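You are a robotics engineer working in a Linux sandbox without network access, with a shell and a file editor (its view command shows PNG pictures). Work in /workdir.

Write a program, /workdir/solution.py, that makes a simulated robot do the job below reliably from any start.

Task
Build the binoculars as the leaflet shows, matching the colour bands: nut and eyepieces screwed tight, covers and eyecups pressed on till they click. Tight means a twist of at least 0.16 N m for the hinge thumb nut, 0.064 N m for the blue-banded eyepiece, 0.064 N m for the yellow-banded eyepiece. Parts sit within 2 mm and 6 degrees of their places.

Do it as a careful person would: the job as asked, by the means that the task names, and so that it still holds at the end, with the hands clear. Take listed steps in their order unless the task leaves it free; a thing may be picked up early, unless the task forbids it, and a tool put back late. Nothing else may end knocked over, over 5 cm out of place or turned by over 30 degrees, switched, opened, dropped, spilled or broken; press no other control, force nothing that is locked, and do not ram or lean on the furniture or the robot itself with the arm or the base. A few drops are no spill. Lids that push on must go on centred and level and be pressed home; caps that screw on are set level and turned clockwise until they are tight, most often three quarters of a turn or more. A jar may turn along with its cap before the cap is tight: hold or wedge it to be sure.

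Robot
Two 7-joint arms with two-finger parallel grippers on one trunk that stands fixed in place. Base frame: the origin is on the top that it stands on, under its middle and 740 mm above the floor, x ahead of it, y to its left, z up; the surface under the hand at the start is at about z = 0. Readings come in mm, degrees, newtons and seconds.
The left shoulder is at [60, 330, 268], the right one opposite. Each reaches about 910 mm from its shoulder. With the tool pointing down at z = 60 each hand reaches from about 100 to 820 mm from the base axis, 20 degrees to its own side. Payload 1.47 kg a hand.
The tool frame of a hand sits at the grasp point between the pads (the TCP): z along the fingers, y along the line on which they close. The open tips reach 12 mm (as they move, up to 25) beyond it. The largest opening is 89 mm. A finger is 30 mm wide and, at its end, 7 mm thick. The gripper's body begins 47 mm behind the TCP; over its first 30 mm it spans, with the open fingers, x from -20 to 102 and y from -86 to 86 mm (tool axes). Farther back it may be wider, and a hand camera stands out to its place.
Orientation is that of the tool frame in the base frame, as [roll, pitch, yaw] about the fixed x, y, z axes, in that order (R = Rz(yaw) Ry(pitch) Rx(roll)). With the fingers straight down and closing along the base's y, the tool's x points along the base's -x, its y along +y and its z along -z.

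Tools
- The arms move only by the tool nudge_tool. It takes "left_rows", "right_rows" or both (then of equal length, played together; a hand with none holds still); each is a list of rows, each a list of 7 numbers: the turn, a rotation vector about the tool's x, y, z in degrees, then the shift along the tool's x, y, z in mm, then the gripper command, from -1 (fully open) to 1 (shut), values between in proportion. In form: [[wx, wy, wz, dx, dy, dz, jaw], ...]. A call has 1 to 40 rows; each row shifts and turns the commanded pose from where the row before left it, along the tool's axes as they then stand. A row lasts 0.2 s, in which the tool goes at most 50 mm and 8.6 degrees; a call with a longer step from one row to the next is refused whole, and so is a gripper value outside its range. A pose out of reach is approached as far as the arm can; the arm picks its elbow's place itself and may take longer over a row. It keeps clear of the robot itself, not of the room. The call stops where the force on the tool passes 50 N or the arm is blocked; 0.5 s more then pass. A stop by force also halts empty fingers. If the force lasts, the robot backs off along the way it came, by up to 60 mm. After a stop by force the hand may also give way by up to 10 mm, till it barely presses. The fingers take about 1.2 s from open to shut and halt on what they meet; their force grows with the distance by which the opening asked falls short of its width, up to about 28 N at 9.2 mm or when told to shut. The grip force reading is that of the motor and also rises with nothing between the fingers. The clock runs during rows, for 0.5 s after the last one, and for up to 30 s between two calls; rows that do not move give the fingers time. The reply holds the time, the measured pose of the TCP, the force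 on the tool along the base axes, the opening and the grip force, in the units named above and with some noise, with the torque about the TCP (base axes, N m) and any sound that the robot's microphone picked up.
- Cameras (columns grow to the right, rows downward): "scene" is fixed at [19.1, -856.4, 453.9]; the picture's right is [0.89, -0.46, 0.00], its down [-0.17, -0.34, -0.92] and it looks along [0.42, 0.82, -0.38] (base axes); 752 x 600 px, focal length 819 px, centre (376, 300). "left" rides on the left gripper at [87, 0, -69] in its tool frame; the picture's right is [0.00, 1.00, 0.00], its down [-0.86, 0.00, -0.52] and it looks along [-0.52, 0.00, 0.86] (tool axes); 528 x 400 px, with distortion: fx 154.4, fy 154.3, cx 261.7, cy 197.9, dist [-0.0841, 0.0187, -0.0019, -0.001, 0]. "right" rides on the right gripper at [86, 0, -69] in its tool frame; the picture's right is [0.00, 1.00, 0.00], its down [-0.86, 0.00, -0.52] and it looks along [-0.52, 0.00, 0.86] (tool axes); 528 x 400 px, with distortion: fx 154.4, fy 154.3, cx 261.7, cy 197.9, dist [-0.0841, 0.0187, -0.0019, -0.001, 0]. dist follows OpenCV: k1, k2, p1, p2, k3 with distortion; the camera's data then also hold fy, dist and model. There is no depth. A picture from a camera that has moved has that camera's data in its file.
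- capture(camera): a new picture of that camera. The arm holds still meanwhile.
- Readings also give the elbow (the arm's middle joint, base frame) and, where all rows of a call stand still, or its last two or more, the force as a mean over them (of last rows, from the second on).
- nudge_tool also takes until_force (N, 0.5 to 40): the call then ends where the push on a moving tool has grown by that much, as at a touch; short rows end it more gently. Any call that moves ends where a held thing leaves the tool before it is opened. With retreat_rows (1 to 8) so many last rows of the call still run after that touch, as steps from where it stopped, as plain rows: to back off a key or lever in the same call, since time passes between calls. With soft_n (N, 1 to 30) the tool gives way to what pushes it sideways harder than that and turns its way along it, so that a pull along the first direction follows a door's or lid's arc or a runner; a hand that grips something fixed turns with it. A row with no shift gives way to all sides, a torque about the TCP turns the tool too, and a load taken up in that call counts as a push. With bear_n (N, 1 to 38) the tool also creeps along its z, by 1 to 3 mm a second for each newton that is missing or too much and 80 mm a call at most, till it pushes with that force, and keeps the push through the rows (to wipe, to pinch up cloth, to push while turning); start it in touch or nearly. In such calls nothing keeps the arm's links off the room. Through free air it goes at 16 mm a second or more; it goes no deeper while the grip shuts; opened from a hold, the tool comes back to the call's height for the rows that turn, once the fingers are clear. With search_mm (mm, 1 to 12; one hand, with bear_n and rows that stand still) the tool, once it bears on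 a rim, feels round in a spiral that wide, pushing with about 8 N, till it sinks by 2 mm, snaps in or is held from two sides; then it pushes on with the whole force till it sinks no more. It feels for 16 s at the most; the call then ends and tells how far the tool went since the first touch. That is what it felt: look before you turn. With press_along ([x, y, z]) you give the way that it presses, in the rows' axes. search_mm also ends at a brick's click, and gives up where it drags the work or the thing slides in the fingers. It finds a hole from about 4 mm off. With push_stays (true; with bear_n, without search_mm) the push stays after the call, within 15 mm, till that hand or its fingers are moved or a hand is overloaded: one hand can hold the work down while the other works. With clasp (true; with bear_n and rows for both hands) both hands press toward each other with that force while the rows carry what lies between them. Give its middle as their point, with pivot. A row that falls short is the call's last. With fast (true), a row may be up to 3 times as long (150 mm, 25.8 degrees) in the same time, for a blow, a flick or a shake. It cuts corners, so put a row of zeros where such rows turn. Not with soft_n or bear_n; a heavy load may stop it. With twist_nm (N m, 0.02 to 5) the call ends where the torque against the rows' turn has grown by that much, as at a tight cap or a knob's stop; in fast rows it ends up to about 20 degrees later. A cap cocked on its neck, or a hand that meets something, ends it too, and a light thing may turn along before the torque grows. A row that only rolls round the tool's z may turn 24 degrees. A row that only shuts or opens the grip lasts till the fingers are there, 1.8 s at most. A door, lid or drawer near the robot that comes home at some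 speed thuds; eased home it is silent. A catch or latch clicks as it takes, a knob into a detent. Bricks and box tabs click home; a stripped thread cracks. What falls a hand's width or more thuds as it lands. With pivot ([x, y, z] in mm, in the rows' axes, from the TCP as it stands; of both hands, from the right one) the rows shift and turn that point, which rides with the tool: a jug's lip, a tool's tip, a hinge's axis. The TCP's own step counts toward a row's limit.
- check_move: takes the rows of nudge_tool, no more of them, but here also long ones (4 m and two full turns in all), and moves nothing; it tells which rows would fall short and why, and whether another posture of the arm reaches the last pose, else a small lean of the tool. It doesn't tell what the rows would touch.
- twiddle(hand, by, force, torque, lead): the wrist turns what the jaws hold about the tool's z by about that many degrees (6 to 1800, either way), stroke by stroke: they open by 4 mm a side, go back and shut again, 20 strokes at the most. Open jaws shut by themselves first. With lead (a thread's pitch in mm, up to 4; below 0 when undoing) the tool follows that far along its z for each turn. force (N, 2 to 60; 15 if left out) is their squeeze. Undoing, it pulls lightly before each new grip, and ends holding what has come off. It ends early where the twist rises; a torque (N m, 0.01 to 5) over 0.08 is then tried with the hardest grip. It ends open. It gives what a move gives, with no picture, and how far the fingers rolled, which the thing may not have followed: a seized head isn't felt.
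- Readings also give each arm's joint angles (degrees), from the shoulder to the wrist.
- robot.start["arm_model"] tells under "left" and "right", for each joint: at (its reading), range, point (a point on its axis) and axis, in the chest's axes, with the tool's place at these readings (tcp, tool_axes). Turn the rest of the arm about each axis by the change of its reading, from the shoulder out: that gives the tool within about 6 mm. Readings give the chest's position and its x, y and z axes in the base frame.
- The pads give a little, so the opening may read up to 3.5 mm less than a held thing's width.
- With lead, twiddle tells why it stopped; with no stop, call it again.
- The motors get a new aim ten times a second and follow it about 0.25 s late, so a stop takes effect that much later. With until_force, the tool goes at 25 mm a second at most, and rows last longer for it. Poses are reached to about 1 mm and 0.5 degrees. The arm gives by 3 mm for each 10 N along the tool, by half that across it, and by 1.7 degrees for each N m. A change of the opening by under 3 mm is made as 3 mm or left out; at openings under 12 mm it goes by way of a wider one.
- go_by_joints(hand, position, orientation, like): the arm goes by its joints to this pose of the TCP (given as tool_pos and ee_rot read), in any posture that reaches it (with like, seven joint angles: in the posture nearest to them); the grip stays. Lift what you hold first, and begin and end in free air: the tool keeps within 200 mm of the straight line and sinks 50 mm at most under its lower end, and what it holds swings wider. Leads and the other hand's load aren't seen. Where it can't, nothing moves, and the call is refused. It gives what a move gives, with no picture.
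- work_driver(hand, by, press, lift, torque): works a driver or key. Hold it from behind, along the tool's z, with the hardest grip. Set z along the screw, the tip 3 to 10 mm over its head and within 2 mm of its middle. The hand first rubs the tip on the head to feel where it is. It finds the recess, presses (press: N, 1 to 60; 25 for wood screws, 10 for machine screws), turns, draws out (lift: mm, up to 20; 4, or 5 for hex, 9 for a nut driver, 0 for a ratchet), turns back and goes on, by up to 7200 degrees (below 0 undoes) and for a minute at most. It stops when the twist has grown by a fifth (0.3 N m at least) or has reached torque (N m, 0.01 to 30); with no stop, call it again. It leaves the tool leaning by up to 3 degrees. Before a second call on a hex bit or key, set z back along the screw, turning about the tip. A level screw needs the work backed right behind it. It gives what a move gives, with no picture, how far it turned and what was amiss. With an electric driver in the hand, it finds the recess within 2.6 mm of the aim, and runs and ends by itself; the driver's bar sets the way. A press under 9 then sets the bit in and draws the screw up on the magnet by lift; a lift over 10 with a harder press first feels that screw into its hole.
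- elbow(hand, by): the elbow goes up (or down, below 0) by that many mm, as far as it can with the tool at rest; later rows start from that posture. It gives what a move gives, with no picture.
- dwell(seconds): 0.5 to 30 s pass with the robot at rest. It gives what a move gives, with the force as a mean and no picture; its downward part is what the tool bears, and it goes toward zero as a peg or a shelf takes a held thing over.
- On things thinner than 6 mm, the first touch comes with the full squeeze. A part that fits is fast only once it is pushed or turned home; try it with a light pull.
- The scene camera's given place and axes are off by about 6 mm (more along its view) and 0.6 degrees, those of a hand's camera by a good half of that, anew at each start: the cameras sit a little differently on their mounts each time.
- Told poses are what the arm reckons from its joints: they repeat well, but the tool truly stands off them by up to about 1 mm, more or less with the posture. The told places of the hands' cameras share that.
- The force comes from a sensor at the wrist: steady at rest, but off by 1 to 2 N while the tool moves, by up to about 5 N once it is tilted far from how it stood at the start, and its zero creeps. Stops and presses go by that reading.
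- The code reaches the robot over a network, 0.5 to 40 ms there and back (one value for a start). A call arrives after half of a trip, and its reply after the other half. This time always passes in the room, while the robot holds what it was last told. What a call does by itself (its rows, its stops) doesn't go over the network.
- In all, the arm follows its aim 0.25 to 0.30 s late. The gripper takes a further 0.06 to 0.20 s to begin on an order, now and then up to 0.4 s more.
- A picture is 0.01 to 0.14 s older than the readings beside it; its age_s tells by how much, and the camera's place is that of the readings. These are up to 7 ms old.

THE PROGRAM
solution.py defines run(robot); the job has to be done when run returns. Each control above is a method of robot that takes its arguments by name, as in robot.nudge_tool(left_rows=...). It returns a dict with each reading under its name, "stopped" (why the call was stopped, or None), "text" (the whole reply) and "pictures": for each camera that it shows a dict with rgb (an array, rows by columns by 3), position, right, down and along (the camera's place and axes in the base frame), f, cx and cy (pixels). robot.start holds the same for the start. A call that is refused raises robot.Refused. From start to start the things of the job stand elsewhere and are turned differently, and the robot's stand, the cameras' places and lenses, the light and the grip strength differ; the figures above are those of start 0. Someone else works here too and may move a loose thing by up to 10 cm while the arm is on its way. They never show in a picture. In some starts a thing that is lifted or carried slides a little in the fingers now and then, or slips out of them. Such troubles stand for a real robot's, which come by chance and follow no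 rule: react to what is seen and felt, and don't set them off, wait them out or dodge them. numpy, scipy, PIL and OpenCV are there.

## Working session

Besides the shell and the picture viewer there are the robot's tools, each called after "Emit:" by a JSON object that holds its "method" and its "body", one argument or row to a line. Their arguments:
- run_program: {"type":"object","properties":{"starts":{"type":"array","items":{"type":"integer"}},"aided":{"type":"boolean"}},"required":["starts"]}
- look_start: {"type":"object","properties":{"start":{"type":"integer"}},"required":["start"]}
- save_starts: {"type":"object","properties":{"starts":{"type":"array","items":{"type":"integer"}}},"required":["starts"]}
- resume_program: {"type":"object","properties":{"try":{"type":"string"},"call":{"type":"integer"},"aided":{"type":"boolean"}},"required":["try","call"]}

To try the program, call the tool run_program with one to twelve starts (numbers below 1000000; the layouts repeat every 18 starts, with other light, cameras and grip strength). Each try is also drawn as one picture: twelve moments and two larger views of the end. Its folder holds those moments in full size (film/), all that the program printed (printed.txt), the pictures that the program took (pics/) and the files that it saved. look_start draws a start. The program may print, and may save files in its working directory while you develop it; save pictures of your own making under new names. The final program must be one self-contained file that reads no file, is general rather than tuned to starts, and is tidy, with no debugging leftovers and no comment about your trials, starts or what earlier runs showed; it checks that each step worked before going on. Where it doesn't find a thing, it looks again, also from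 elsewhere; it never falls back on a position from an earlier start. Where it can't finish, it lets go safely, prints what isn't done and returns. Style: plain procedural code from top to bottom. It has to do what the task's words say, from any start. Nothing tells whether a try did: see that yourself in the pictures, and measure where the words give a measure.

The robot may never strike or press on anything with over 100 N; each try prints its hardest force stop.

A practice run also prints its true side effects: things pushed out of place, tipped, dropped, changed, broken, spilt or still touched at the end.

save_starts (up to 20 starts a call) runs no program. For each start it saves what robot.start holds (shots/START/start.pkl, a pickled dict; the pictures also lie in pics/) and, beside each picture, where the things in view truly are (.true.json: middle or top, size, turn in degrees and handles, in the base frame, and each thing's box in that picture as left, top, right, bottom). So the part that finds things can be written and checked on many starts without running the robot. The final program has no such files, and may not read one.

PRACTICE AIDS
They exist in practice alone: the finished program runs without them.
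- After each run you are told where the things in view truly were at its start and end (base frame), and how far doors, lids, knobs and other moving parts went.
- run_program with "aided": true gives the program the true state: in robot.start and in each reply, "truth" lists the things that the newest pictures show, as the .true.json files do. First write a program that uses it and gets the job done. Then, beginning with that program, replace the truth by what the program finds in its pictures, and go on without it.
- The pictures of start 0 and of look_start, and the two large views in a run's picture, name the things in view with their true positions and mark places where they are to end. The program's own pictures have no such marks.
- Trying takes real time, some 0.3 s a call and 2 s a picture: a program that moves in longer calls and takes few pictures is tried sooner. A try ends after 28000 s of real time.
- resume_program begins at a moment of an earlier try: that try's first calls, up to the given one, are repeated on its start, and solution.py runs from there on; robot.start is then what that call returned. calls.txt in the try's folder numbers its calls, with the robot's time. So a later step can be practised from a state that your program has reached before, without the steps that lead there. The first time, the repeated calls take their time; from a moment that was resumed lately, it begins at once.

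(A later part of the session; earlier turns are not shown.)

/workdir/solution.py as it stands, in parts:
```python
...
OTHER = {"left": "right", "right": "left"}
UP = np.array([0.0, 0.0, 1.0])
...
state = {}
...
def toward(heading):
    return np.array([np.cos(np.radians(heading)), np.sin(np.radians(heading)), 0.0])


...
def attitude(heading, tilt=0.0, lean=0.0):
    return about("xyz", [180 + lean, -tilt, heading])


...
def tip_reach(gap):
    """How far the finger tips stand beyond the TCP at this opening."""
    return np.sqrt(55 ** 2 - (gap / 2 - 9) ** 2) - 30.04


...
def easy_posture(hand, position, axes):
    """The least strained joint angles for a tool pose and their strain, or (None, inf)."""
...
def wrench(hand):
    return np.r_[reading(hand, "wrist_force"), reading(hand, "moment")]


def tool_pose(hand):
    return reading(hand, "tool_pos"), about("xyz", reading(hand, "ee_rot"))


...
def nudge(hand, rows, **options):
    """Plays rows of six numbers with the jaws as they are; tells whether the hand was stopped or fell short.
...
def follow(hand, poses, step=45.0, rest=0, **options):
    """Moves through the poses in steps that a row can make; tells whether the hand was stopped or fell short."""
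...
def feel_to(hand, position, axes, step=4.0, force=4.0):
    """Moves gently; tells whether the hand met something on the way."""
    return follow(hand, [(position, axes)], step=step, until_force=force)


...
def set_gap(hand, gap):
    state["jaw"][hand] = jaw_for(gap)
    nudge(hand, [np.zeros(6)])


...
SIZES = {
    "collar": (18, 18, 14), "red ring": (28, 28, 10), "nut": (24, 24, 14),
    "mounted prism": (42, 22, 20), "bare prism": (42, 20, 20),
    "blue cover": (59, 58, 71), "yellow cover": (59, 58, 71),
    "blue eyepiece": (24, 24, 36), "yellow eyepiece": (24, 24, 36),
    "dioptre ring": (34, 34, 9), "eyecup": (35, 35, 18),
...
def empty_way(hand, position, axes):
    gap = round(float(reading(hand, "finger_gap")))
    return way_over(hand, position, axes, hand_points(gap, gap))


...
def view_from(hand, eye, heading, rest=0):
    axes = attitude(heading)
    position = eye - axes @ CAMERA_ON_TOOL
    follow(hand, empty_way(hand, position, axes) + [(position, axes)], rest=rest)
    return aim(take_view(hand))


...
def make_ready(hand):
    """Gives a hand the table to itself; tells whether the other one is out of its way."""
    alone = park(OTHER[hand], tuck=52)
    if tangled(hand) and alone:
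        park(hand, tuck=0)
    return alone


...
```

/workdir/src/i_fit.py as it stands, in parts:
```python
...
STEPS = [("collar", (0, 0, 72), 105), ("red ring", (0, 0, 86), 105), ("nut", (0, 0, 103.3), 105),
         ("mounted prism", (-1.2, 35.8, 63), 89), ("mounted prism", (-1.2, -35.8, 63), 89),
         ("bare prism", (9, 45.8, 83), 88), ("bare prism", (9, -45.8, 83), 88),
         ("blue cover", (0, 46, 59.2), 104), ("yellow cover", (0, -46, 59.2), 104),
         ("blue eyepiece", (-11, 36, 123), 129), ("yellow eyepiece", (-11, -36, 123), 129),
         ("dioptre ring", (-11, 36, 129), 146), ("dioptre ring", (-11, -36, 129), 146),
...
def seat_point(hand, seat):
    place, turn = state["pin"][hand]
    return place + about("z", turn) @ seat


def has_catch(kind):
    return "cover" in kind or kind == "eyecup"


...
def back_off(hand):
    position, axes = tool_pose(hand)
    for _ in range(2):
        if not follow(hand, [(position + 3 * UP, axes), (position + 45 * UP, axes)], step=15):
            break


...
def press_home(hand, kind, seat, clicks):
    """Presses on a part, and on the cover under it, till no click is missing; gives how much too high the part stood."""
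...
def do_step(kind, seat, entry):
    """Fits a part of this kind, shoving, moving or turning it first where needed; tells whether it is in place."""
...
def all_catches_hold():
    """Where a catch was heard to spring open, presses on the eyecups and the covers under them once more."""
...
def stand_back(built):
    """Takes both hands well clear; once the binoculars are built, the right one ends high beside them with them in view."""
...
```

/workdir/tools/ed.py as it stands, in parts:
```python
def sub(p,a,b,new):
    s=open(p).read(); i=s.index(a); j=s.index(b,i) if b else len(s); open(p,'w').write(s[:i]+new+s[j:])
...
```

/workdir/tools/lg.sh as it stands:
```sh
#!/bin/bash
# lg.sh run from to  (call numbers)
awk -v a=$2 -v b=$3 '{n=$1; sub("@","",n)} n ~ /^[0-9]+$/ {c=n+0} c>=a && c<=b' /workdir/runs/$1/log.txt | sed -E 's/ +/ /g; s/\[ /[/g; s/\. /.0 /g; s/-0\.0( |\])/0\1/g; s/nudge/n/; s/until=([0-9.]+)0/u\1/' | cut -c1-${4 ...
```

```bash
cd /workdir && cat src/i_fit.py && cat tools/x_pop.py && cat tools/ls.sh
```

```text
# ---------------------------------------------------------------- fitting the parts

# In the leaflet's order: the kind, where its foot comes to rest by the hinge pin, and the height at which it enters.
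STEPS = [("collar", (0, 0, 72), 105), ("red ring", (0, 0, 86), 105), ("nut", (0, 0, 103.3), 105),
         ("mounted prism", (-1.2, 35.8, 63), 89), ("mounted prism", (-1.2, -35.8, 63), 89),
         ("bare prism", (9, 45.8, 83), 88), ("bare prism", (9, -45.8, 83), 88),
         ("blue cover", (0, 46, 59.2), 104), ("yellow cover", (0, -46, 59.2), 104),
         ("blue eyepiece", (-11, 36, 123), 129), ("yellow eyepiece", (-11, -36, 123), 129),
         ("dioptre ring", (-11, 36, 129), 146), ("dioptre ring", (-11, -36, 129), 146),
         ("eyecup", (-11, 36, 141), 146), ("eyecup", (-11, -36, 141), 146)]
# How far above its seat a part may seem to rest, having slid in the fingers, without being caught on a rim.
SLACK = {"collar": 12, "red ring": 12, "nut": 1.1, "mounted prism": 3.8, "bare prism": 1.7, "blue cover": 20, "yellow cover": 20,
         "blue eyepiece": 6.3, "yellow eyepiece": 6.3, "dioptre ring": 7, "eyecup": 1.8}
# Where the finger tips rest on a fitted part: x and z from its seat, their opening, and the hand's heading or its opposite.
TOPS = {"collar": (0, 14, 13, 90), "red ring": (0, 10, 16, 90), "nut": (0, 6.7, 14, 90), "mounted prism": (-15, 20, 0, 90),
        "bare prism": (0, 20, 0, 90), "blue cover": (0, 51.2, 45, 41), "yellow cover": (0, 51.2, 45, -41),
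        "blue eyepiece": (0, 23, 14, 90), "yellow eyepiece": (0, 23, 14, 90), "dioptre ring": (0, 9, 28, 90), "eyecup": (0, 18, 24, 90)}
SEARCH = ([np.zeros(3)] + [0.9 * toward(angle) for angle in (225, 345, 105, 165, 285, 45)]
          + [1.7 * toward(225 + 108 * k) for k in range(10)])


def seat_point(hand, seat):
    place, turn = state["pin"][hand]
    return place + about("z", turn) @ seat


def has_catch(kind):
    return "cover" in kind or kind == "eyecup"


def travel(kind):
    return THREADS[kind][1] if kind in THREADS else 0


def feel_in(grip, position, axes, depth):
    """Lowers the held part into its seat, trying beside where it catches on a rim; tells whether it got in."""
    hand, slack = grip["hand"], SLACK[grip["part"]["kind"]]
    if feel_to(hand, position + (depth + 4) * UP, axes):
        return False
    for offset, next_offset in zip(SEARCH, SEARCH[1:] + SEARCH[:1]):
        touched = feel_to(hand, position + offset - 4 * UP, axes, step=1, force=2.5)
        touch = tool_pose(hand)[0]
        if not holds(grip) or not slack < touch[2] - position[2] < depth + 5:
            return touched and holds(grip) and touch[2] - position[2] < slack
        if feel_to(hand, touch + 9 * UP, axes, step=1.5, force=2.5):
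            return False
        follow(hand, [((position + next_offset) * [1, 1, 0] + (touch[2] + 9) * UP, axes)], rest=1)
    return False


def give_way(hand, seat, zero):
    """The sideways shift, in the tool's axes, that eases the tilting load on the cover's catch under a seat."""
    load, (position, axes) = wrench(hand) - zero, tool_pose(hand)
    lever = position - seat_point(hand, [0, 46 * np.sign(seat[1]), 58])
    sideways = np.cross(1000 * load[3:] + np.cross(lever, load[:3]), UP) / lever[2]
    return axes.T @ np.clip(sideways / 3.3, -1, 1)


def tighten(hand, tight, zero):
    """Turns on in small steps while the twist stays up; tells whether it came well over what counts as tight."""
    twists = []
    while len(twists) < 4 or len(twists) < 12 and twists[-1] > 0.6 * tight:
        nudge(hand, [[0, 0, 2, 0, 0, 0]])
        twists.append((wrench(hand) - zero)[5])
        if twists[-1] > tight + max(0.4 * tight, 0.035):
            return True
    return np.mean(twists[-4:]) > tight + 0.02


def screw_tight(grip, seat, zero):
    """Turns the held part clockwise stroke by stroke, following it down its thread; tells whether it came tight."""
    hand, (lead, travel_in, step, tight) = grip["hand"], THREADS[grip["part"]["kind"]]
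    start, rolled = tool_pose(hand)[0], 0.0
    for _ in range(60):
        if lead * rolled / 360 > travel_in + 2 * lead:
            break
        room = reading(hand, "joint angles")[6] * SIDE[hand] + ROLL_RANGE
        if room < 30:
            set_gap(hand, grip["width"] + 9)
            nudge(hand, [[0, 0, -(2 * ROLL_RANGE - room) / 13, 0, 0, 0]] * 13)
            follow(hand, [(start - min(lead * rolled / 360, travel_in) * UP, attitude(angles_of(tool_pose(hand)[1])[0]))])
            zero = wrench(hand)
            if not close_on(grip):
                return False
            continue
        depths = np.minimum(lead * (rolled + step * np.arange(min(int(room / step), 12) + 1)) / 360, travel_in)
        rows = [np.r_[0, 0, 0, give_way(hand, seat, zero)]] + [[0, 0, step, 0, 0, sink] for sink in np.diff(depths)]
        resisted = nudge(hand, rows, twist_nm=max(tight / 2, 0.05))
        rolled += room - reading(hand, "joint angles")[6] * SIDE[hand] - ROLL_RANGE
        if (resisted or (wrench(hand) - zero)[5] > tight) and tighten(hand, tight, zero):
            return True
    return False


def push(hand, seat, force, clicks):
    """Pushes down in stages, up to a force or till so many catches have taken, and eases off the way it came."""
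    zero, shifts = wrench(hand), []
    while len(shifts) < 24 and (wrench(hand) - zero)[2] < force and state["clicks"] < clicks:
        down = min(2.0, (force + 2 - (wrench(hand) - zero)[2]) / 3.3)
        shifts.append(np.r_[0, 0, 0, give_way(hand, seat, zero) + [0, 0, down]])
        nudge(hand, [shifts[-1] / 2] * 2)
    if shifts:
        nudge(hand, [-0.8 * shift for shift in shifts[::-1]])
        state["aim"][hand] = tool_pose(hand)


def touch_top(hand, kind, seat):
    """Rests the finger tips on the top of a part in its seat; gives how much higher than a fitted one it stands."""
    x, z, gap, heading = TOPS[kind]
    position = seat_point(hand, seat + [x, 0, z]) + tip_reach(gap) * UP
    axes = attitude(min((heading, heading + 180), key=lambda side: easy_posture(hand, position, attitude(side))[1]
                        + abs(wrap(side - angles_of(tool_pose(hand)[1])[0])) / 360))
    set_gap(hand, gap)
    way = empty_way(hand, position + 24 * UP, axes)
    if reachable(hand, way) and not follow(hand, way) and not feel_to(hand, position + 5 * UP, axes, step=3):
        feel_to(hand, position - 6 * UP, axes, step=1, force=2.5)
    return tool_pose(hand)[0][2] - position[2]


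def back_off(hand):
    position, axes = tool_pose(hand)
    for _ in range(2):
        if not follow(hand, [(position + 3 * UP, axes), (position + 45 * UP, axes)], step=15):
            break


def press_on(hand, kind, seat, clicks):
    """Feels a part's top and, if it has a catch and a click is missing, presses on it; gives how much too high it stood."""
    height = touch_top(hand, kind, seat)
    if abs(height) < 4 and has_catch(kind):
        push(hand, seat, 40, clicks)
    back_off(hand)
    return height


def press_home(hand, kind, seat, clicks):
    """Presses on a part, and on the cover under it, till no click is missing; gives how much too high the part stood."""
    covers = [(name, np.array(place)) for name, place, _ in STEPS if "cover" in name and place[1] * seat[1] > 0 and place[2] < seat[2] - 50]
    for _ in range(3):
        height = press_on(hand, kind, seat, clicks)
        if covers and state["clicks"] < clicks and abs(height) < 4:
            press_on(hand, *covers[0], clicks)
        if state["clicks"] >= clicks or abs(height) >= 4:
            break
    return height


def grip_again(grip, position, axes):
    hand = grip["hand"]
    set_gap(hand, grip["gap"])
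    if not follow(hand, empty_way(hand, position + 45 * UP, axes)) and not feel_to(hand, position, axes, step=3) and close_on(grip):
        return True
    let_go(grip)
    return False


def comes_off(grip, clear):
    """Pulls the held part lightly upward, past the height at which it is clear of its seat; tells whether it followed."""
    position, axes = tool_pose(grip["hand"])
    return not feel_to(grip["hand"], position + max(clear - position[2], 10) * UP, axes, step=1.5, force=2.5) and loaded(grip)


def fit_held(grip, seat, entry):
    """Brings the held part to its seat, fastens it and feels how it stands; tells whether it is fitted.

    A part that isn't right is taken off again if it is loose, and else fastened once more.
    """
    hand, kind, depth = grip["hand"], grip["part"]["kind"], entry - seat[2]
    for _, axes in seat_attitudes(hand, kind, grip["spec"], seat):
        position = seat_point(hand, seat) - axes @ grip["held"][0]
        if holds(grip):
            there = carry_over(grip, position, axes)
            if there or not loaded(grip) and outside(20, tool_pose(hand)[0] - position) < 0:
                break
    else:
        return False
    zero, clicks = wrench(hand), state["clicks"] + has_catch(kind)
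    seated = holds(grip) and feel_in(grip, position, axes, depth)
    for attempt in range(3):
        if not seated and loaded(grip) and comes_off(grip, position[2] + depth + 4):
            grip["came_off"] = True
            return False
        tight = kind not in THREADS or holds(grip) and screw_tight(grip, seat, zero)
        if seated and has_catch(kind) and tool_pose(hand)[0][2] < position[2] + 3:
            push(hand, seat, 18 if "cover" in kind else 5, clicks)
        let_go(grip)
        height = press_home(hand, kind, seat, clicks)
        if tight and abs(height) < 2.2 and (state["clicks"] >= clicks or not has_catch(kind) or attempt == 2):
            return True
        if attempt == 2 or height < -4 or not grip_again(grip, position + (height - travel(kind)) * UP, axes):
            return False
        seated = False


def suspect_upside_down(grip, failed):
    """Takes a held part that goes on only one way up to be upside down each second time that it has come off again."""
    part, (origin, axes) = grip["part"], grip["held"]
    one_way = part["kind"] in THREADS or part["kind"] == "eyecup"
    if one_way and "came_off" in grip and sum("came_off" in old for old in failed) % 2:
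        grip["held"] = origin + SIZES[part["kind"]][2] * axes[:, 2], axes @ about("y", INVERTED)
        part["pitch"] = INVERTED


def mishap(grip, seen, known):
    """Words for why a try at a part came to nothing."""
    if not seen:
        return "wasn't where it had been seen" if grip else "wasn't found within reach"
    if "held" not in grip:
        return "couldn't be taken"
    return "had to be set down again" if known else "got out of the fingers"


def do_step(kind, seat, entry):
    """Fits a part of this kind, shoving, moving or turning it first where needed; tells whether it is in place."""
    failed, looks, changes = [], 0, 0
    for _ in range(26):
        grip = choose_grip(kind, seat, failed)
        seen = grip is not None and look_at(grip)
        changes = changes + 1 if seen and outdated(grip) else 0
        if changes in (1, 2):
            continue
        known = False
        if seen and not changes and grip["purpose"] == "shove":
            known = grip["moved"] = shove(grip)
        elif seen and not changes and take(grip):
            if grip["purpose"] == "seat" and fit_held(grip, seat, entry):
                state["parts"] = [part for part in state["parts"] if part is not grip["part"]]
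                state["fitted"].append({"kind": kind, "place": state["body"] + seat - travel(kind) * UP, "pitch": STANDING, "roll": 0,
                                        "heading": 90 * (kind == "bare prism"), "hand": grip["hand"]})
                return True
            suspect_upside_down(grip, failed)
            known = loaded(grip) and put_down(grip, seat)
        if not (known and grip["moved"] and grip["purpose"] != "seat"):
            print(f"The {kind} {mishap(grip, seen, known)}.")
            failed += [grip] if grip else []
        if not known:
            looks, changes = looks + 1, 0
            if looks > 7:
                break
            take_stock(look_round(looks))
    return False


def all_catches_hold():
    """Where a catch was heard to spring open, presses on the eyecups and the covers under them once more."""
    catches = sum(has_catch(kind) for kind, _, _ in STEPS)
    for part, (kind, seat, _) in list(zip(state["fitted"], STEPS))[::-1]:
        if kind == "eyecup" and state["clicks"] < catches and make_ready(part["hand"]):
            press_home(part["hand"], kind, np.array(seat), catches)
    return state["clicks"] >= catches


def stand_back(built):
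    """Takes both hands well clear; once the binoculars are built, the right one ends high beside them with them in view."""
    if built and make_ready("right"):
        view_from("right", state["body"] + [110, -150, 330], 0)
    else:
        for hand in nearest_hand_first():
            park(hand, tuck=0)


def run(robot):
    state.update(robot=robot, reply=robot.start, jaw=dict.fromkeys(SIDE, -1.0), mount_error=dict.fromkeys(SIDE, np.zeros(6)),
                 body=np.zeros(3), pin={}, parts=[], fitted=[], misses=[], spots=[], clicks=0,
                 furniture=np.clip(2.4 * (MAP[..., 0] - 390), 140, 272))
    state.update(aim={hand: tool_pose(hand) for hand in SIDE}, mount={hand: nominal_mount(hand) for hand in SIDE})
    if get_bearings():
        for kind, seat, entry in STEPS:
            if not do_step(kind, np.array(seat, float), entry):
                break
    missing = [kind + " not fitted" for kind, _, _ in STEPS[len(state["fitted"]):]]
    if not missing and not all_catches_hold():
        missing = ["a cover or an eyecup not heard to click"]
    stand_back(built=not missing)
    print("Not done: " + ", ".join(missing) if missing else "The binoculars are built.")

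def provoke(hand, side, top, direction, shut):
    make_ready(hand)
    position = seat_point(hand, [-11, 36 * side, top - 6]) + tip_reach(24) * UP
    axes = attitude(min((90, 270), key=lambda h: easy_posture(hand, position, attitude(h))[1]))
    set_gap(hand, 46); follow(hand, empty_way(hand, position + 30 * UP, axes)); feel_to(hand, position, axes, step=3); set_gap(hand, shut)
    before = state['clicks']; n = 0
    while n < 12 and state['clicks'] >= before and np.linalg.norm(wrench(hand)[:2]) < 12:
        nudge(hand, [np.r_[0, 0, 0, axes.T @ (0.6 * toward(direction))]]); n += 1
    force = wrench(hand)[:3]
    nudge(hand, [np.r_[0, 0, 0, axes.T @ (-0.6 * n * toward(direction))]]); set_gap(hand, 46); back_off(hand)
    print('provoke', hand, side, top, direction, 'steps', n, force, 'clicks', before, '->', state['clicks'])
    return state['clicks'] < before
def show():
    v = view_from('right', state['body'] + [110, -150, 330], 0) if make_ready('right') else None
    print('   ', [(t['name'][:8], t['centre'], t['tilt']) for t in v['truth'] if any(w in t['name'] for w in ('cover', 'eyecup'))])
_dev_run = run
def run(robot):
    global LAST
    LAST = 11; _dev_run(robot); show()
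    for hand, side, direction in (('right', -1, 0), ('right', -1, 90), ('right', -1, 180), ('right', -1, 270), ('left', 1, 0), ('left', 1, 180)):
        if provoke(hand, side, 146, direction, 0):
            seat = np.array([-11, 36 * side, 123.])
            if direction in (0, 180) and side < 0:
                h = touch_top(hand, 'yellow eyepiece', seat); push(hand, seat, 38, 2); back_off(hand)
                print('   old way: height %.1f clicks' % h, state['clicks'])
            if state['clicks'] < 2:
                h = press_home(hand, 'yellow eyepiece', seat, 2); print('   new way: height %.1f clicks' % h, state['clicks'])
    for kind, seat, entry in STEPS[11:]:
        print(kind, do_step(kind, np.array(seat, float), entry), state['clicks'])
    for hand, side, direction in (('right', -1, 0), ('right', -1, 180), ('left', 1, 0), ('left', 1, 270)):
        if provoke(hand, side, 156, direction, 22):
            print('   all_catches_hold', all_catches_hold(), state['clicks']); show()
    for hand, side, kind in (('right', -1, 'yellow cover'), ('left', 1, 'blue cover'), ('left', -1, 'yellow cover'), ('right', 1, 'blue cover')):
        make_ready(hand); print('full press', hand, kind, '%.1f' % press_on(hand, kind, np.array([0, 46 * side, 59.2]), 9), state['clicks'])
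    show()
#!/bin/bash
# ls.sh run from to [width]: compact log lines (max 60)
/workdir/tools/lg.sh $1 $2 $3 330 | sed -E 's/STOP stopped in row ([0-9]+) \([a-z ]*\): (the )?(.{18}).*(heard.*)/STOP\1 \3 \4/; s/STOP stopped in row ([0-9]+) \([a-z ]*\): (the )?(.{18}).*/STOP\1 \3/; s/ M \[[^]]*\]//; s/\.0\b//g; s/ cpu[0-9]+//; s/^(@[0-9]+ [0-9]+s (feel_in|screw_tight|fasten|fit_held|grip_again|comes_off|put_down|look_at)) <[^>]*>/\1/' | cut -c1-${4:-140} | head -${5:-60}
```

```bash
cd /workdir && ls runs/053_start527 && tail -30 runs/053_start527/printed.txt && wc -l runs/053_start527/log.txt && sed -n '1,3p' runs/053_start527/log.txt
```

```text
calls.txt
film
film.png
log.txt
pics
printed.txt
solution.py
state0841.pk
state0874.pk
state0919.pk
state0958.pk
view0685.pkl
view0819.pkl
view0822.pkl
view0826.pkl
view0830.pkl
view0833.pkl
view0849.pkl
view0852.pkl
view0856.pkl
view0860.pkl
view0866.pkl
view0882.pkl
view0885.pkl
view0889.pkl
view0893.pkl
view0901.pkl
view0927.pkl
view0930.pkl
view0934.pkl
view0938.pkl
view0944.pkl
view1103.pkl
view1138.pkl
    [('blue-ban', [316.0, -54.0, 94.0], 0), ('rubber e', [225.0, 23.0, 9.0], 0), ('yellow-b', [315.0, -146.0, 94.0], 0), ('rubber e', [387.0, -363.0, 9.0], 0)]
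provoke right -1 146 0 steps 12 [-5.9 -1.9  4.3] clicks 2 -> 2
provoke right -1 146 90 steps 5 [-0.1 -1.   2.3] clicks 2 -> 1
   new way: height 1.4 clicks 2
provoke right -1 146 180 steps 12 [ 5.1 -3.  -0.3] clicks 2 -> 2
provoke right -1 146 270 steps 12 [-0.9  4.4  1.5] clicks 2 -> 2
provoke left 1 146 0 steps 12 [-5.5  1.   3.7] clicks 2 -> 2
provoke left 1 146 180 steps 12 [ 5.3  0.4 -0.8] clicks 2 -> 2
dioptre ring True 2
dioptre ring True 2
eyecup True 3
eyecup True 4
provoke right -1 156 0 steps 12 [-5.8 -0.2  4.1] clicks 4 -> 4
provoke right -1 156 180 steps 12 [ 4.5 -0.1  0.4] clicks 4 -> 4
provoke left 1 156 0 steps 12 [-5.3  1.4  3.8] clicks 4 -> 4
provoke left 1 156 270 steps 11 [-0.3  1.3  2. ] clicks 4 -> 3
   all_catches_hold False 3
    [('blue-ban', [272.0, -238.0, 145.0], 29), ('rubber e', [253.0, -247.0, 198.0], 29), ('yellow-b', [356.0, -243.0, 186.0], 27), ('rubber e', [322.0, -249.0, 230.0], 27)]
full press right yellow cover -5.7 3
full press left blue cover -6.6 3
full press left yellow cover -6.9 3
full press right blue cover -6.6 3
    [('blue-ban', [307.0, -362.0, 30.0], 90), ('rubber e', [303.0, -417.0, 19.0], 90), ('yellow-b', [403.0, -363.0, 30.0], 90), ('rubber e', [387.0, -416.0, 19.0], 90)]
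478 runs/053_start527/log.txt
      682 1250s l nudge33 [291.3 737.1 327.6] [60.1 -0.  -0.1] F [ 0.1 -0.3 -0.6] M [0.06, -0.01, 0.01] gap 13.7 q [-60  -2  -1 103   0  79   0] 
      683 1251s l go_by0 [295.  736.8 330.2] [60.1 -0.  -0.1] F [ 0.   0.  -0.7] M [0.0, -0.01, 0.01] gap 13.7 q [-104   -2   43  102    2   80   -1] 
      684 1256s r nudge21 [ 339.  -250.1  261.6] [-0.1  0.1  0.2] F [-0.1 -0.6  0.1] M [0.08, -0.04, -0.01] gap 13.7 q [-40 -53  40 142  32  84 -16] 
```

```bash
cd /workdir && tools/ls.sh 053_start527 1050 1104 190 70
```

```text
 1050 1745s r n12 u2.5 [306 -135.8 183 ] [-90 0 -0.2] F [-0.5 -0.3 1 ] gap 23.5 STOP10 force on the tool 
@1050 1745s touch_top right eyecup [-11 -36 141] -> -0.68
 1051 1746s r n2 [306 -135.8 183 ] [-90 0 -0.1] F [-0.7 -0.2 4.3] gap 23.5 
 1052 1747s r n2 [306.2 -135.7 182.9] [-90 0 -0.1] F [-1.7 -1.3 8.9] gap 23.5 
 1053 1748s r n2 [306.4 -135.6 182.9] [-90 0 -0.1] F [-3 -2 13.2] gap 24.1 
 1054 1749s r n2 [306.2 -135.6 182.8] [-90 0 0.] F [-2.8 -2.1 17.2] gap 24.4 
 1055 1750s r n2 [306.6 -135.6 182.9] [-90 -0.1 -0.2] F [-4.9 -1 21.7] gap 24.9 
 1056 1750s r n2 [306.5 -135.6 182.8] [-89.9 -0.2 -0.1] F [-5.1 -0.6 25.5] gap 24.9 
 1057 1751s r n2 [306.8 -135.8 182.8] [-89.9 -0.3 -0.2] F [-6.1 0.5 27.8] gap 25.2 
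 1058 1752s r n2 [307.1 -135.7 182.7] [-89.9 -0.3 -0.4] F [-8.2 0.1 32.2] gap 25.5 
 1059 1753s r n2 [307 -135.8 182.7] [-89.9 -0.3 -0.3] F [-8.1 0.2 35.9] gap 25.5 
 1060 1755s r n2 [307.3 -135.8 182.5] [-89.7 -0.3 -0.3] F [-11.3 0.8 42.6] gap 25.5 
 1061 1757s r n10 [306.5 -135.9 182.9] [-90.1 -0.3 -0.1] F [-2.7 0.2 8.9] gap 23.5 q [-26 -52 55 148 43 74 91] 
@1061 1757s push right [-11 -36 141] 40 4 -> None
 1062 1758s r n4 [304.8 -136.6 196.4] [-90.2 -0.2 -0.1] F [-0.3 -0.5 0.1] gap 22.7 STOP3 held thing left th
 1063 1760s r n4 [306.6 -135.5 228.2] [-90.2 -0.2 -0.1] F [-0.3 0 -0.1] gap 22.7 
 1064 1761s r n1 [306.5 -135.7 228 ] [-90.2 -0.2 -0.1] F [-0.3 -0.3 0 ] gap 44.8 
 1066 1763s r n9 [316.3 -145.9 196.1] [-41 -0.1 0 ] F [-0.4 0 0.1] gap 44.8 q [-17 -42 46 147 32 68 49] 
 1067 1768s r n20 u4 [316.2 -145.9 137.8] [-41.1 -0.1 0 ] F [-0.3 -0.3 -0.2] gap 44.8 
 1068 1770s r n11 u2.5 [316.6 -145.9 132.6] [-41.1 -0.1 0.1] F [-0.2 0.1 0.9] gap 44.8 STOP7 force on the tool 
@1068 1770s touch_top right yellow cover [0 -46 59.2] -> -0.88
 1069 1771s r n2 [316.7 -145.8 132.4] [-41.1 -0.1 0 ] F [-2 -0.9 5.3] gap 45.1 
 1070 1772s r n2 [316.7 -145.7 132.3] [-41.1 0 0.1] F [-1.7 -1.1 9.3] gap 45.1 
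 1071 1772s r n2 [316.9 -145.5 132.1] [-41.1 0 0 ] F [-2.4 -1.6 11.6] gap 45.6 
 1072 1774s r n2 [318.3 -144.2 132 ] [-40.9 0.1 0.2] F [-1.7 0.1 16.3] gap 43.1 
 1073 1775s r n2 [318.5 -143.9 131.9] [-40.9 0.1 0.1] F [-3 -0.1 19.6] gap 43.1 
 1074 1776s r n2 [318.4 -143.9 131.7] [-40.9 0.1 0.1] F [-3.1 -0.9 23.9] gap 43.7 
 1075 1777s r n2 [318.2 -144 128.8] [-40.9 0.3 0.4] F [-1.8 0 20.2] gap 54 
 1076 1778s r n2 [318.6 -143.7 130.4] [-40.9 -0.1 0 ] F [-3 -1.3 25 ] gap 47.9 
 1077 1780s r n2 [318.8 -143.3 131.4] [-40.9 0 0 ] F [-3.2 -0.9 29.9] gap 45.1 
 1078 1782s r n2 [318.6 -143.4 130 ] [-40.8 0.2 -0.1] F [-6.6 -2.9 38.5] gap 49.3 
 1079 1782s r n2 [318.6 -143.4 129.8] [-40.8 0.3 0 ] F [-7.1 -3.6 42.4] gap 49.6 
 1080 1786s r n11 [317.3 -145.1 131.8] [-40.8 0.1 0.4] F [1.2 0 8.3] gap 46.5 q [-18 -36 54 154 36 55 48] 
@1080 1786s push right [0 -46 59.2] 40 4 -> None
 1081 1787s r n4 [316 -146.5 156.3] [-40.8 0 0.1] F [-0.5 -0.2 -0.1] gap 44.8 STOP3 held thing left th
 1082 1788s r n5 [316.6 -145.1 177.4] [-40.8 0.2 0.5] F [-0.3 -0.2 0.2] gap 44.8 
 1083 1790s r n1 [316.7 -145.2 176.9] [-40.7 0.2 0.5] F [-1.4 -1 0 ] gap 34.4 
 1085 1792s r n9 [305.4 -135.5 207.9] [-90 0 0.] F [-0.1 0.8 -5.3] gap 32.8 q [-24 -52 52 145 39 77 93] 
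 1086 1793s r n7 u4 [305.6 -135.5 207.6] [-89.9 0 0 ] F [0 0.6 -5.2] gap 32.8 STOP2 force on the tool 
@1086 1793s touch_top right eyecup [-11 -36 141] -> 23.92
 1087 1795s r n4 [304.8 -135.8 252.5] [-90 0.1 -0.2] F [0 -0.3 -5.4] gap 32.5 
@1087 1795s press_home right eyecup [-11 -36 141] 4 -> 23.92
 1089 1802s r n25 [294.7 -736.1 329.5] [-60.1 0.1 -0.1] F [-0.4 -0.2 -5.5] gap 32.5 q [-64 -2 4 103 0 79 0] 
 1090 1804s r go_by0 [295.1 -737.5 330.2] [-60.1 0.1 -0.1] F [-0.3 -0.2 -5.5] gap 32.5 q [-107 -3 46 102 2 80 -1] 
 1091 1806s l go_by0 [294.8 736.7 330.2] [60.1 0.1 -0.3] F [0.5 0.1 -0.5] gap 45.6 q [-80 -2 19 102 1 80 -1] 
 1092 1807s l n1 [295.1 737.5 330.5] [60.2 0 0.1] F [0.5 -0.1 -0.5] gap 23.5 
 1094 1813s l n29 [303.6 -64 207.3] [89.9 0 0.4] F [0.5 0.1 -0.5] gap 23.5 q [-39 -34 84 118 37 70 120] 
 1095 1815s l n7 u4 [304.9 -63.4 188.5] [89.9 0 0.4] F [0.4 0 -0.5] gap 23.5 
 1096 1818s l n11 u2.5 [305.2 -63.5 177.9] [89.9 0.2 -0.1] F [0.6 -0.1 -0.6] gap 23.5 
@1096 1818s touch_top left eyecup [-11 36 141] -> -6.00
 1097 1819s l n4 [305.1 -63.4 222.4] [89.9 0.2 -0.1] F [0.4 -0.2 -0.6] gap 23.5 
@1097 1819s press_home left eyecup [-11 36 141] 4 -> -6.00
 1099 1827s l n29 [295.3 737.7 330.2] [60.2 -0.2 0 ] F [0.4 -0.2 -0.6] gap 23.5 q [-71 -2 11 102 0 80 0] 
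 1100 1828s l go_by0 [296 736.4 329.5] [60 0 -0.2] F [0.5 -0.2 -0.6] gap 23.5 q [-102 -2 41 102 2 80 -1] 
 1101 1830s r go_by0 [294.9 -737.2 330.2] [-60.1 0.1 -0.1] F [-0.4 -0.4 -5.4] gap 31.9 q [-78 -2 17 102 0 80 0] 
 1102 1835s r n21 [338.1 -249.1 261.9] [0.1 0.1 0.5] F [-0.1 -0.3 -5.8] gap 31.9 q [-31 -48 35 143 26 81 -11] 
 1104 1836s r n1 [337.9 -249.2 262.2] [0.2 0 0.2] F [-0.4 -0.2 0 ] gap 44.8 heard: thud
```

```bash
cd /workdir && cp -r src src_053_try && cp src_050/i_fit.py src/i_fit.py && diff -r src src_050; cat mk.sh; cat tools/ed.py; grep -n "def empty_way" -A22 src/*.py; grep -n "def make_ready" -A22 src/*.py; grep -n "def tip_reach" -A6 src/*.py; grep -n '"clicks"' src/*.py | cut -c1-200; grep -n "back_off" src/*.py; grep -n "^SIZES" -A6 src/*.py; ls runs/049_start527 | grep state
```

```text
#!/bin/bash
# mk.sh [final | statefile [last]]
cd /workdir
if [ "$1" = final ]; then cat src/*.py > solution.py; else (cat src/*.py tools/dev.py; echo "RESUME='$1'; LAST=${2:-99}") > solution.py; fi
python3 -m py_compile solution.py && wc -l solution.py
def sub(p,a,b,new):
    s=open(p).read(); i=s.index(a); j=s.index(b,i) if b else len(s); open(p,'w').write(s[:i]+new+s[j:])
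def rep(p,a,b):
    s=open(p).read(); assert s.count(a)==1,(p,a,s.count(a)); open(p,'w').write(s.replace(a,b))
src/g_plan.py:62:def empty_way(hand, position, axes):
src/g_plan.py-63-    gap = round(float(reading(hand, "finger_gap")))
src/g_plan.py-64-    return way_over(hand, position, axes, hand_points(gap, gap))
src/g_plan.py-65-
src/g_plan.py-66-
src/g_plan.py-67-def fly(hand, way, rest=0):
src/g_plan.py-68-    """Follows a way, and feels on to its end if the hand falls a little short; tells whether it got there."""
src/g_plan.py-69-    return not follow(hand, way, rest=rest) or np.linalg.norm(tool_pose(hand)[0] - way[-1][0]) < 35 and not feel_to(hand, *way[-1])
src/g_plan.py-70-
src/g_plan.py-71-
src/g_plan.py-72-def get_clear(hand):
src/g_plan.py-73-    """Lifts a hand high over everything, by the first of some gentle ways that its arm can make."""
src/g_plan.py-74-    now, axes = tool_pose(hand)
src/g_plan.py-75-    outward = 90 * unit((now - shoulder(hand)) * [1, 1, 0])
src/g_plan.py-76-    drifts = (0 * UP, outward, -outward, 90 * toward(0), 90 * toward(60 * SIDE[hand]))
src/g_plan.py-77-    ways = [[(now + 50 * UP + drift / 6, axes), (now + max(REST_HEIGHT - now[2], 50) * UP + drift, frame)]
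src/g_plan.py-78-            for frame in (attitude(angles_of(axes)[0]), axes) for drift in drifts]
src/g_plan.py-79-    ways += [[(now + drift / 3, axes), (now + drift + 120 * UP, axes)] for drift in drifts[1:]]
src/g_plan.py-80-    follow(hand, next((way for way in ways if reachable(hand, way)), ways[0]), step=10, until_force=8)
src/g_plan.py-81-
src/g_plan.py-82-
src/g_plan.py-83-def rest_pose(hand, side):
src/g_plan.py-84-    """A high pose to one side of the shoulder, in which the arm can change its posture with the hand all but still."""
src/h_take.py:21:def make_ready(hand):
src/h_take.py-22-    """Gives a hand the table to itself; tells whether the other one is out of its way."""
src/h_take.py-23-    alone = park(OTHER[hand], tuck=52)
src/h_take.py-24-    if tangled(hand) and alone:
src/h_take.py-25-        park(hand, tuck=0)
src/h_take.py-26-    return alone
src/h_take.py-27-
src/h_take.py-28-
src/h_take.py-29-def look_round(attempt):
src/h_take.py-30-    """Views of the whole table; each attempt looks from somewhat different places."""
src/h_take.py-31-    shift = 25 * toward(120 * attempt) * (attempt > 0) + (280 + 15 * (attempt % 2)) * UP
src/h_take.py-32-    views = []
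src/h_take.py-33-    for hand in nearest_hand_first():
src/h_take.py-34-        if tool_pose(hand)[0][2] < 200:
src/h_take.py-35-            get_clear(hand)
src/h_take.py-36-        if make_ready(hand):
src/h_take.py-37-            set_gap(hand, FULL_GAP)
src/h_take.py-38-            views += [view_from(hand, shift + [x, y * SIDE[hand], 0], heading * SIDE[hand]) for x, y, heading in SURVEY]
src/h_take.py-39-    return views
src/h_take.py-40-
src/h_take.py-41-
src/h_take.py-42-def calibrate(hand, views):
src/h_take.py-43-    make_ready(hand)
src/b_arm.py:17:def tip_reach(gap):
src/b_arm.py-18-    """How far the finger tips stand beyond the TCP at this opening."""
src/b_arm.py-19-    return np.sqrt(55 ** 2 - (gap / 2 - 9) ** 2) - 30.04
src/b_arm.py-20-
src/b_arm.py-21-
src/b_arm.py-22-def robot_room(hand, position, axes):
src/b_arm.py-23-    """About how far the hand and its wrist stay from the shoulders."""
src/b_arm.py:70:    state["clicks"] += heard.count("snap") - heard.count("pop")
src/i_fit.py:100:    while len(shifts) < 24 and (wrench(hand) - zero)[2] < force and state["clicks"] < clicks:
src/i_fit.py:136:        if state["clicks"] >= clicks or abs(height) >= 4:
src/i_fit.py:170:    zero, clicks = wrench(hand), state["clicks"] + has_catch(kind)
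src/i_fit.py:181:        if tight and abs(height) < 2.2 and (state["clicks"] >= clicks or not has_catch(kind) or attempt == 2):
src/i_fit.py:241:        if kind == "eyecup" and state["clicks"] < catches and make_ready(part["hand"]):
src/i_fit.py:243:    return state["clicks"] >= catches
src/i_fit.py:122:def back_off(hand):
src/i_fit.py:135:        back_off(hand)
src/d_parts.py:6:SIZES = {
src/d_parts.py-7-    "collar": (18, 18, 14), "red ring": (28, 28, 10), "nut": (24, 24, 14),
src/d_parts.py-8-    "mounted prism": (42, 22, 20), "bare prism": (42, 20, 20),
src/d_parts.py-9-    "blue cover": (59, 58, 71), "yellow cover": (59, 58, 71),
src/d_parts.py-10-    "blue eyepiece": (24, 24, 36), "yellow eyepiece": (24, 24, 36),
src/d_parts.py-11-    "dioptre ring": (34, 34, 9), "eyecup": (35, 35, 18),
src/d_parts.py-12-}
state0060.pk
state0089.pk
state0118.pk
state0199.pk
state0234.pk
state0276.pk
state0331.pk
state0352.pk
state0378.pk
state0399.pk
state0441.pk
state0464.pk
state0483.pk
state0518.pk
state0537.pk
state0556.pk
state0607.pk
state0629.pk
state0680.pk
state0708.pk
state0737.pk
state0781.pk
state0821.pk
```

```bash
cd /workdir && diff <(cat runs/053_start527/solution.py) solution_050_final.py | grep -n "^<" | sed -n '1,400p' | grep -n -i "state0\|pickle\|LAST" | head -20; grep -n "def follow" -A28 src/*.py | cut -c1-190; grep -n "def set_gap" -A14 src/*.py | cut -c1-190
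```

```text
19:33:< import pickle, sys, time, traceback
37:51:<     r = _command(name, **k); CALLS[0] += 1; state['last'] = r
54:68:<     v['tag'] = f.f_locals.get('tag', f.f_code.co_name); v['truth'] = state['last'].get('truth'); v['call'] = CALLS[0]; v['step'] = len(state['fitted'])
57:71:<     pickle.dump(k, open(f'view{CALLS[0]:04d}.pkl', 'wb'))
70:84:<         if name in ('do_step', 'get_bearings', 'put_down'): pickle.dump(slim({k: v for k, v in state.items() if k not in ('robot', 'reply', 'last')}), open(f'state{CALLS[0]:04d}.pk', 'wb'))
96:110:<             state.update(misses=[], spots=[], clicks=0); state.update(pickle.load(open(RESUME, 'rb')), robot=robot, reply=robot.start); [p.update(pitch=90 * p['lying'], roll=(p.get('roll', 0) + 270) % 360 * p['lying'], hand='left') for p in state['parts'] + state['fitted'] if 'pitch' not in p]; CALLS[0] = int(RESUME[-7:-3]); state['aim'] = {h: tool_pose(h) for h in SIDE}
97:111:<             for kind, seat, entry in STEPS[len(state['fitted']):LAST]:
103:117:< RESUME='/workdir/runs/049_start527/state0680.pk'; LAST=11
122:136:<     global LAST
123:137:<     LAST = 11; _dev_run(robot); show()
src/b_arm.py:121:def follow(hand, poses, step=45.0, rest=0, **options):
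src/b_arm.py-122-    """Moves through the poses in steps that a row can make; tells whether the hand was stopped or fell short."""
src/b_arm.py-123-    steps = []
src/b_arm.py-124-    for (position, axes), (next_position, next_axes) in zip([state["aim"][hand]] + poses, poses):
src/b_arm.py-125-        shift, spin = next_position - position, spin_between(axes, next_axes)
src/b_arm.py-126-        count = int(max(np.linalg.norm(shift) / step, np.linalg.norm(spin) / 8.2)) + 1
src/b_arm.py-127-        steps += [(position + share * shift, turned(axes, share * spin)) for share in np.arange(1, count + 1) / count]
src/b_arm.py-128-    rows = rows_through(hand, steps + steps[-1:] * rest)
src/b_arm.py-129-    return any(nudge(hand, rows[first:first + 40], **options) for first in range(0, len(rows), 40))
src/b_arm.py-130-
src/b_arm.py-131-
src/b_arm.py-132-def feel_to(hand, position, axes, step=4.0, force=4.0):
src/b_arm.py-133-    """Moves gently; tells whether the hand met something on the way."""
src/b_arm.py-134-    return follow(hand, [(position, axes)], step=step, until_force=force)
src/b_arm.py-135-
src/b_arm.py-136-
src/b_arm.py-137-def rise(hand, by, **options):
src/b_arm.py-138-    position, axes = state["aim"][hand]
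src/b_arm.py-139-    return follow(hand, [(position + by * UP, axes)], step=min(by / 2, 20), **options)
src/b_arm.py-140-
src/b_arm.py-141-
src/b_arm.py-142-def jaw_for(gap):
src/b_arm.py-143-    return float(np.clip(1 - 2 * gap / FULL_GAP, -1, 1))
src/b_arm.py-144-
src/b_arm.py-145-
src/b_arm.py-146-def set_gap(hand, gap):
src/b_arm.py-147-    state["jaw"][hand] = jaw_for(gap)
src/b_arm.py-148-    nudge(hand, [np.zeros(6)])
src/b_arm.py-149-
src/b_arm.py:146:def set_gap(hand, gap):
src/b_arm.py-147-    state["jaw"][hand] = jaw_for(gap)
src/b_arm.py-148-    nudge(hand, [np.zeros(6)])
src/b_arm.py-149-
src/b_arm.py-150-
src/b_arm.py-151-def swing(hand, position, axes, detour):
src/b_arm.py-152-    """Poses at the table's height, half a row apart, that lead round the shoulder from the tool's place to a pose.
src/b_arm.py-153-
src/b_arm.py-154-    They don't bulge out toward the back wall. The detour takes the hand upright through the middle of its reach.
src/b_arm.py-155-    """
src/b_arm.py-156-    joints = easy_posture(hand, position, axes)[0]
src/b_arm.py-157-    knots = []
src/b_arm.py-158-    for (point, frame), roll in ((state["aim"][hand], reading(hand, "joint angles")[6]),
src/b_arm.py-159-                                 ((position, axes), 0.0 if joints is None else joints[6])):
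src/b_arm.py-160-        offset = point - shoulder(hand)
```

```bash
cd /workdir && python3 - <<'E'
import sys; sys.path.insert(0,'tools')
from ed import *
p='src/i_fit.py'
sub(p,'def back_off(hand):','def press_home(','''def back_off(hand):
    """Draws the hand up off a part, till its finger tips are well over all that has been fitted."""
    position, axes = tool_pose(hand)
    top = max((part["place"][2] + SIZES[part["kind"]][2] for part in state["fitted"]), default=0)
    for _ in range(2):
        if not follow(hand, [(position + 3 * UP, axes), (position + max(45, top + 42 - position[2]) * UP, axes)], step=15):
            break


''')
sub(p,'def all_catches_hold():','def stand_back(','''def all_catches_hold():
    """While a catch hasn't clicked, or was heard to spring open again, presses on the covers and the eyecups once more."""
    catches = [(part, seat) for part, (kind, seat, _) in zip(state["fitted"], STEPS) if has_catch(kind)]
    for part, seat in catches:
        if state["clicks"] < len(catches) and make_ready(part["hand"]):
            press_home(part["hand"], part["kind"], np.array(seat), len(catches))
    return state["clicks"] >= len(catches)


''')
E
diff src/i_fit.py src_050/i_fit.py; grep -n "^THREADS" -A4 src/*.py
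cat > tools/x_pop2.py <<'E'

def provoke(hand, side, top, direction, shut, most=12):
    make_ready(hand)
    position = seat_point(hand, [-11, 36 * side, top - 6]) + tip_reach(24) * UP
    axes = attitude(min((90, 270), key=lambda h: easy_posture(hand, position, attitude(h))[1]))
    set_gap(hand, 46); follow(hand, empty_way(hand, position + 30 * UP, axes)); feel_to(hand, position, axes, step=3); set_gap(hand, shut)
    before = state['clicks']; n = 0
    while n < most and state['clicks'] >= before and np.linalg.norm(wrench(hand)[:2]) < 12:
        nudge(hand, [np.r_[0, 0, 0, axes.T @ (0.6 * toward(direction))]]); n += 1
    force = wrench(hand)[:3]
    nudge(hand, [np.r_[0, 0, 0, axes.T @ (-0.6 * n * toward(direction))]]); set_gap(hand, 46); back_off(hand)
    print('provoke', hand, side, top, direction, 'steps', n, force, 'clicks', before, '->', state['clicks'])
    return state['clicks'] < before
def show():
    v = view_from('right', state['body'] + [110, -150, 330], 0) if make_ready('right') else None
    print('   ', [(t['name'][:8], t['centre'], t['tilt']) for t in v['truth'] if any(w in t['name'] for w in ('cover', 'eyecup'))])
_dev_run = run
def run(robot):
    global LAST
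    LAST = 11; _dev_run(robot)
    provoke('right', -1, 146, 90, 0)
    for kind, seat, entry in STEPS[11:]:
        print(kind, do_step(kind, np.array(seat, float), entry), state['clicks'])
    print('   all_catches_hold', all_catches_hold(), state['clicks']); show()
    for hand, side, direction, other in (('left', 1, 270, False), ('right', -1, 90, True), ('left', 1, 270, True)):
        if provoke(hand, side, 156, direction, 22, 15):
            if other:
                for part in state['fitted']: part['hand'] = OTHER[hand]
            print('   all_catches_hold', all_catches_hold(), state['clicks']); show()
E
./mk.sh /workdir/runs/049_start527/state0680.pk 11 && cat tools/x_pop2.py >> solution.py && python3 -m py_compile solution.py
```

```text
123d122
<     """Draws the hand up off a part, till its finger tips are well over all that has been fitted."""
125d123
<     top = max((part["place"][2] + SIZES[part["kind"]][2] for part in state["fitted"]), default=0)
127c125
<         if not follow(hand, [(position + 3 * UP, axes), (position + max(45, top + 42 - position[2]) * UP, axes)], step=15):
---
>         if not follow(hand, [(position + 3 * UP, axes), (position + 45 * UP, axes)], step=15):
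240,245c238,243
<     """While a catch hasn't clicked, or was heard to spring open again, presses on the covers and the eyecups once more."""
<     catches = [(part, seat) for part, (kind, seat, _) in zip(state["fitted"], STEPS) if has_catch(kind)]
<     for part, seat in catches:
<         if state["clicks"] < len(catches) and make_ready(part["hand"]):
<             press_home(part["hand"], part["kind"], np.array(seat), len(catches))
<     return state["clicks"] >= len(catches)
---
>     """Where a catch was heard to spring open, presses on the eyecups, and so on the covers under them, once more."""
>     catches = sum(has_catch(kind) for kind, _, _ in STEPS)
>     for part, (kind, seat, _) in list(zip(state["fitted"], STEPS))[::-1]:
>         if kind == "eyecup" and state["clicks"] < catches and make_ready(part["hand"]):
>             press_home(part["hand"], kind, np.array(seat), catches)
>     return state["clicks"] >= catches
src/d_parts.py:14:THREADS = {"nut": (1.2, 7.3, 12, 0.16), "blue eyepiece": (9, 13, 4, 0.064), "yellow eyepiece": (9, 13, 4, 0.064)}
src/d_parts.py-15-# How far a part's top is pitched toward its heading: upright, on its side, a cover on its neck and an edge, upside down.
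src/d_parts.py-16-STANDING, LYING, TIPPED, INVERTED = 0, 90, 140, 180
src/d_parts.py-17-
src/d_parts.py-18-
1765 solution.py
```

Emit:
{"method": "resume_program", "body": {
  "try": "049_start527",
  "call": 680,
  "aided": true
}}

```text
start 527: the program ran to its end; ended at 1920 s after 412 calls; force stops 0; side effects: none; picture: runs/054_start527/film.png
truly, at the start (base frame, mm): hinge collar middle [463.0, -106.0, 7.0], turned 105.0 degrees; red hinge ring middle [375.0, -472.0, 5.0], turned -104.0 degrees; mounted prism middle [523.0, 179.0, 10.0], turned -175.0 degrees; bare prism middle [461.0, -31.0, 10.0], turned 21.0 degrees; dioptre ring middle [408.0, 86.0, 5.0], turned -161.0 degrees; mounted prism middle [280.0, -288.0, 10.0], turned -170.0 degrees; bare prism middle [218.0, -143.0, 10.0], turned -13.0 degrees; dioptre ring middle [320.0, -418.0, 5.0], turned -72.0 degrees; hinge thumb nut middle [478.0, -191.0, 7.0], turned 28.0 degrees; blue-banded prism cover middle [299.0, 189.0, 29.0], turned -14.0 degrees; blue-banded eyepiece middle [407.0, -160.0, 12.0], turned -32.0 degrees; rubber eyecup middle [225.0, 23.0, 9.0], turned -92.0 degrees; yellow-banded prism cover middle [231.0, -428.0, 29.0], turned -141.0 degrees; yellow-banded eyepiece middle [454.0, 23.0, 12.0], turned 100.0 degrees; rubber eyecup middle [387.0, -363.0, 9.0], turned 30.0 degrees; binocular body middle [316.0, -100.0, 57.0], turned -90.0 degrees
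truly, at the end (base frame, mm): red hinge ring middle [317.0, -101.0, 91.0], turned -17.0 degrees; dioptre ring middle [306.0, -64.0, 134.0], turned 70.0 degrees; dioptre ring middle [306.0, -136.0, 134.0], turned -88.0 degrees; hinge thumb nut middle [317.0, -100.0, 103.0], turned 63.0 degrees; blue-banded prism cover middle [317.0, -54.0, 94.0], turned -90.0 degrees; blue-banded eyepiece middle [306.0, -64.0, 128.0], turned 99.0 degrees; rubber eyecup middle [306.0, -64.0, 149.0], turned -92.0 degrees; yellow-banded prism cover middle [317.0, -146.0, 94.0], turned -90.0 degrees; yellow-banded eyepiece middle [306.0, -136.0, 128.0], turned 153.0 degrees; rubber eyecup middle [306.0, -136.0, 149.0], turned -83.0 degrees; binocular body middle [317.0, -100.0, 57.0], turned -90.0 degrees; binocular leaflet middle [616.0, -149.0, 133.0], turned -91.0 degrees
provoke right -1 146 90 steps 5 [-0.5 -1.   2.7] clicks 2 -> 1
dioptre ring True 1
dioptre ring True 1
eyecup True 2
eyecup True 3
   all_catches_hold True 4
    [('blue-ban', [317.0, -54.0, 94.0], 0), ('rubber e', [306.0, -64.0, 149.0], 0), ('yellow-b', [317.0, -146.0, 94.0], 0), ('rubber e', [306.0, -136.0, 149.0], 0)]
provoke left 1 156 270 steps 7 [-0.2  1.3  2.3] clicks 4 -> 3
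   all_catches_hold True 4
    [('blue-ban', [316.0, -55.0, 94.0], 0), ('rubber e', [305.0, -65.0, 149.0], 0), ('yellow-b', [316.0, -147.0, 94.0], 0), ('rubber e', [305.0, -137.0, 149.0], 0)]
provoke right -1 156 90 steps 6 [-0.8 -1.1  4. ] clicks 4 -> 3
   all_catches_hold True 4
    [('blue-ban', [317.0, -54.0, 94.0], 0), ('rubber e', [306.0, -64.0, 149.0], 0), ('yellow-b', [317.0, -146.0, 94.0], 0), ('rubber e', [306.0, -136.0, 149.0], 0)]
provoke left 1 156 270 steps 7 [-0.4  1.3  2.3] clicks 4 -> 3
   all_catches_hold True 4
    [('blue-ban', [317.0, -54.0, 94.0], 0), ('rubber e', [306.0, -64.0, 149.0], 0), ('yellow-b', [317.0, -146.0, 94.0], 0), ('rubber e', [306.0, -136.0, 149.0], 0)]
```

```bash
cd /workdir && ./mk.sh final && cp solution.py solution_055_final.py && cp -r src src_055 && diff solution.py solution_050_final.py; grep -n -i "pickle\|open(\|truth\|import " solution.py; ls runs | grep -E "start5(7|8)"
```

```text
1677 solution.py
1530d1529
<     """Draws the hand up off a part, till its finger tips are well over all that has been fitted."""
1532d1530
<     top = max((part["place"][2] + SIZES[part["kind"]][2] for part in state["fitted"]), default=0)
1534c1532
<         if not follow(hand, [(position + 3 * UP, axes), (position + max(45, top + 42 - position[2]) * UP, axes)], step=15):
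---
>         if not follow(hand, [(position + 3 * UP, axes), (position + 45 * UP, axes)], step=15):
1647,1652c1645,1650
<     """While a catch hasn't clicked, or was heard to spring open again, presses on the covers and the eyecups once more."""
<     catches = [(part, seat) for part, (kind, seat, _) in zip(state["fitted"], STEPS) if has_catch(kind)]
<     for part, seat in catches:
<         if state["clicks"] < len(catches) and make_ready(part["hand"]):
<             press_home(part["hand"], part["kind"], np.array(seat), len(catches))
<     return state["clicks"] >= len(catches)
---
>     """Where a catch was heard to spring open, presses on the eyecups, and so on the covers under them, once more."""
>     catches = sum(has_catch(kind) for kind, _, _ in STEPS)
>     for part, (kind, seat, _) in list(zip(state["fitted"], STEPS))[::-1]:
>         if kind == "eyecup" and state["clicks"] < catches and make_ready(part["hand"]):
>             press_home(part["hand"], kind, np.array(seat), catches)
>     return state["clicks"] >= catches
6:import functools
7:import itertools
9:import cv2
10:import numpy as np
11:from scipy.ndimage import gaussian_filter1d, maximum_filter1d
12:from scipy.optimize import least_squares
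13:from scipy.spatial.transform import Rotation
```

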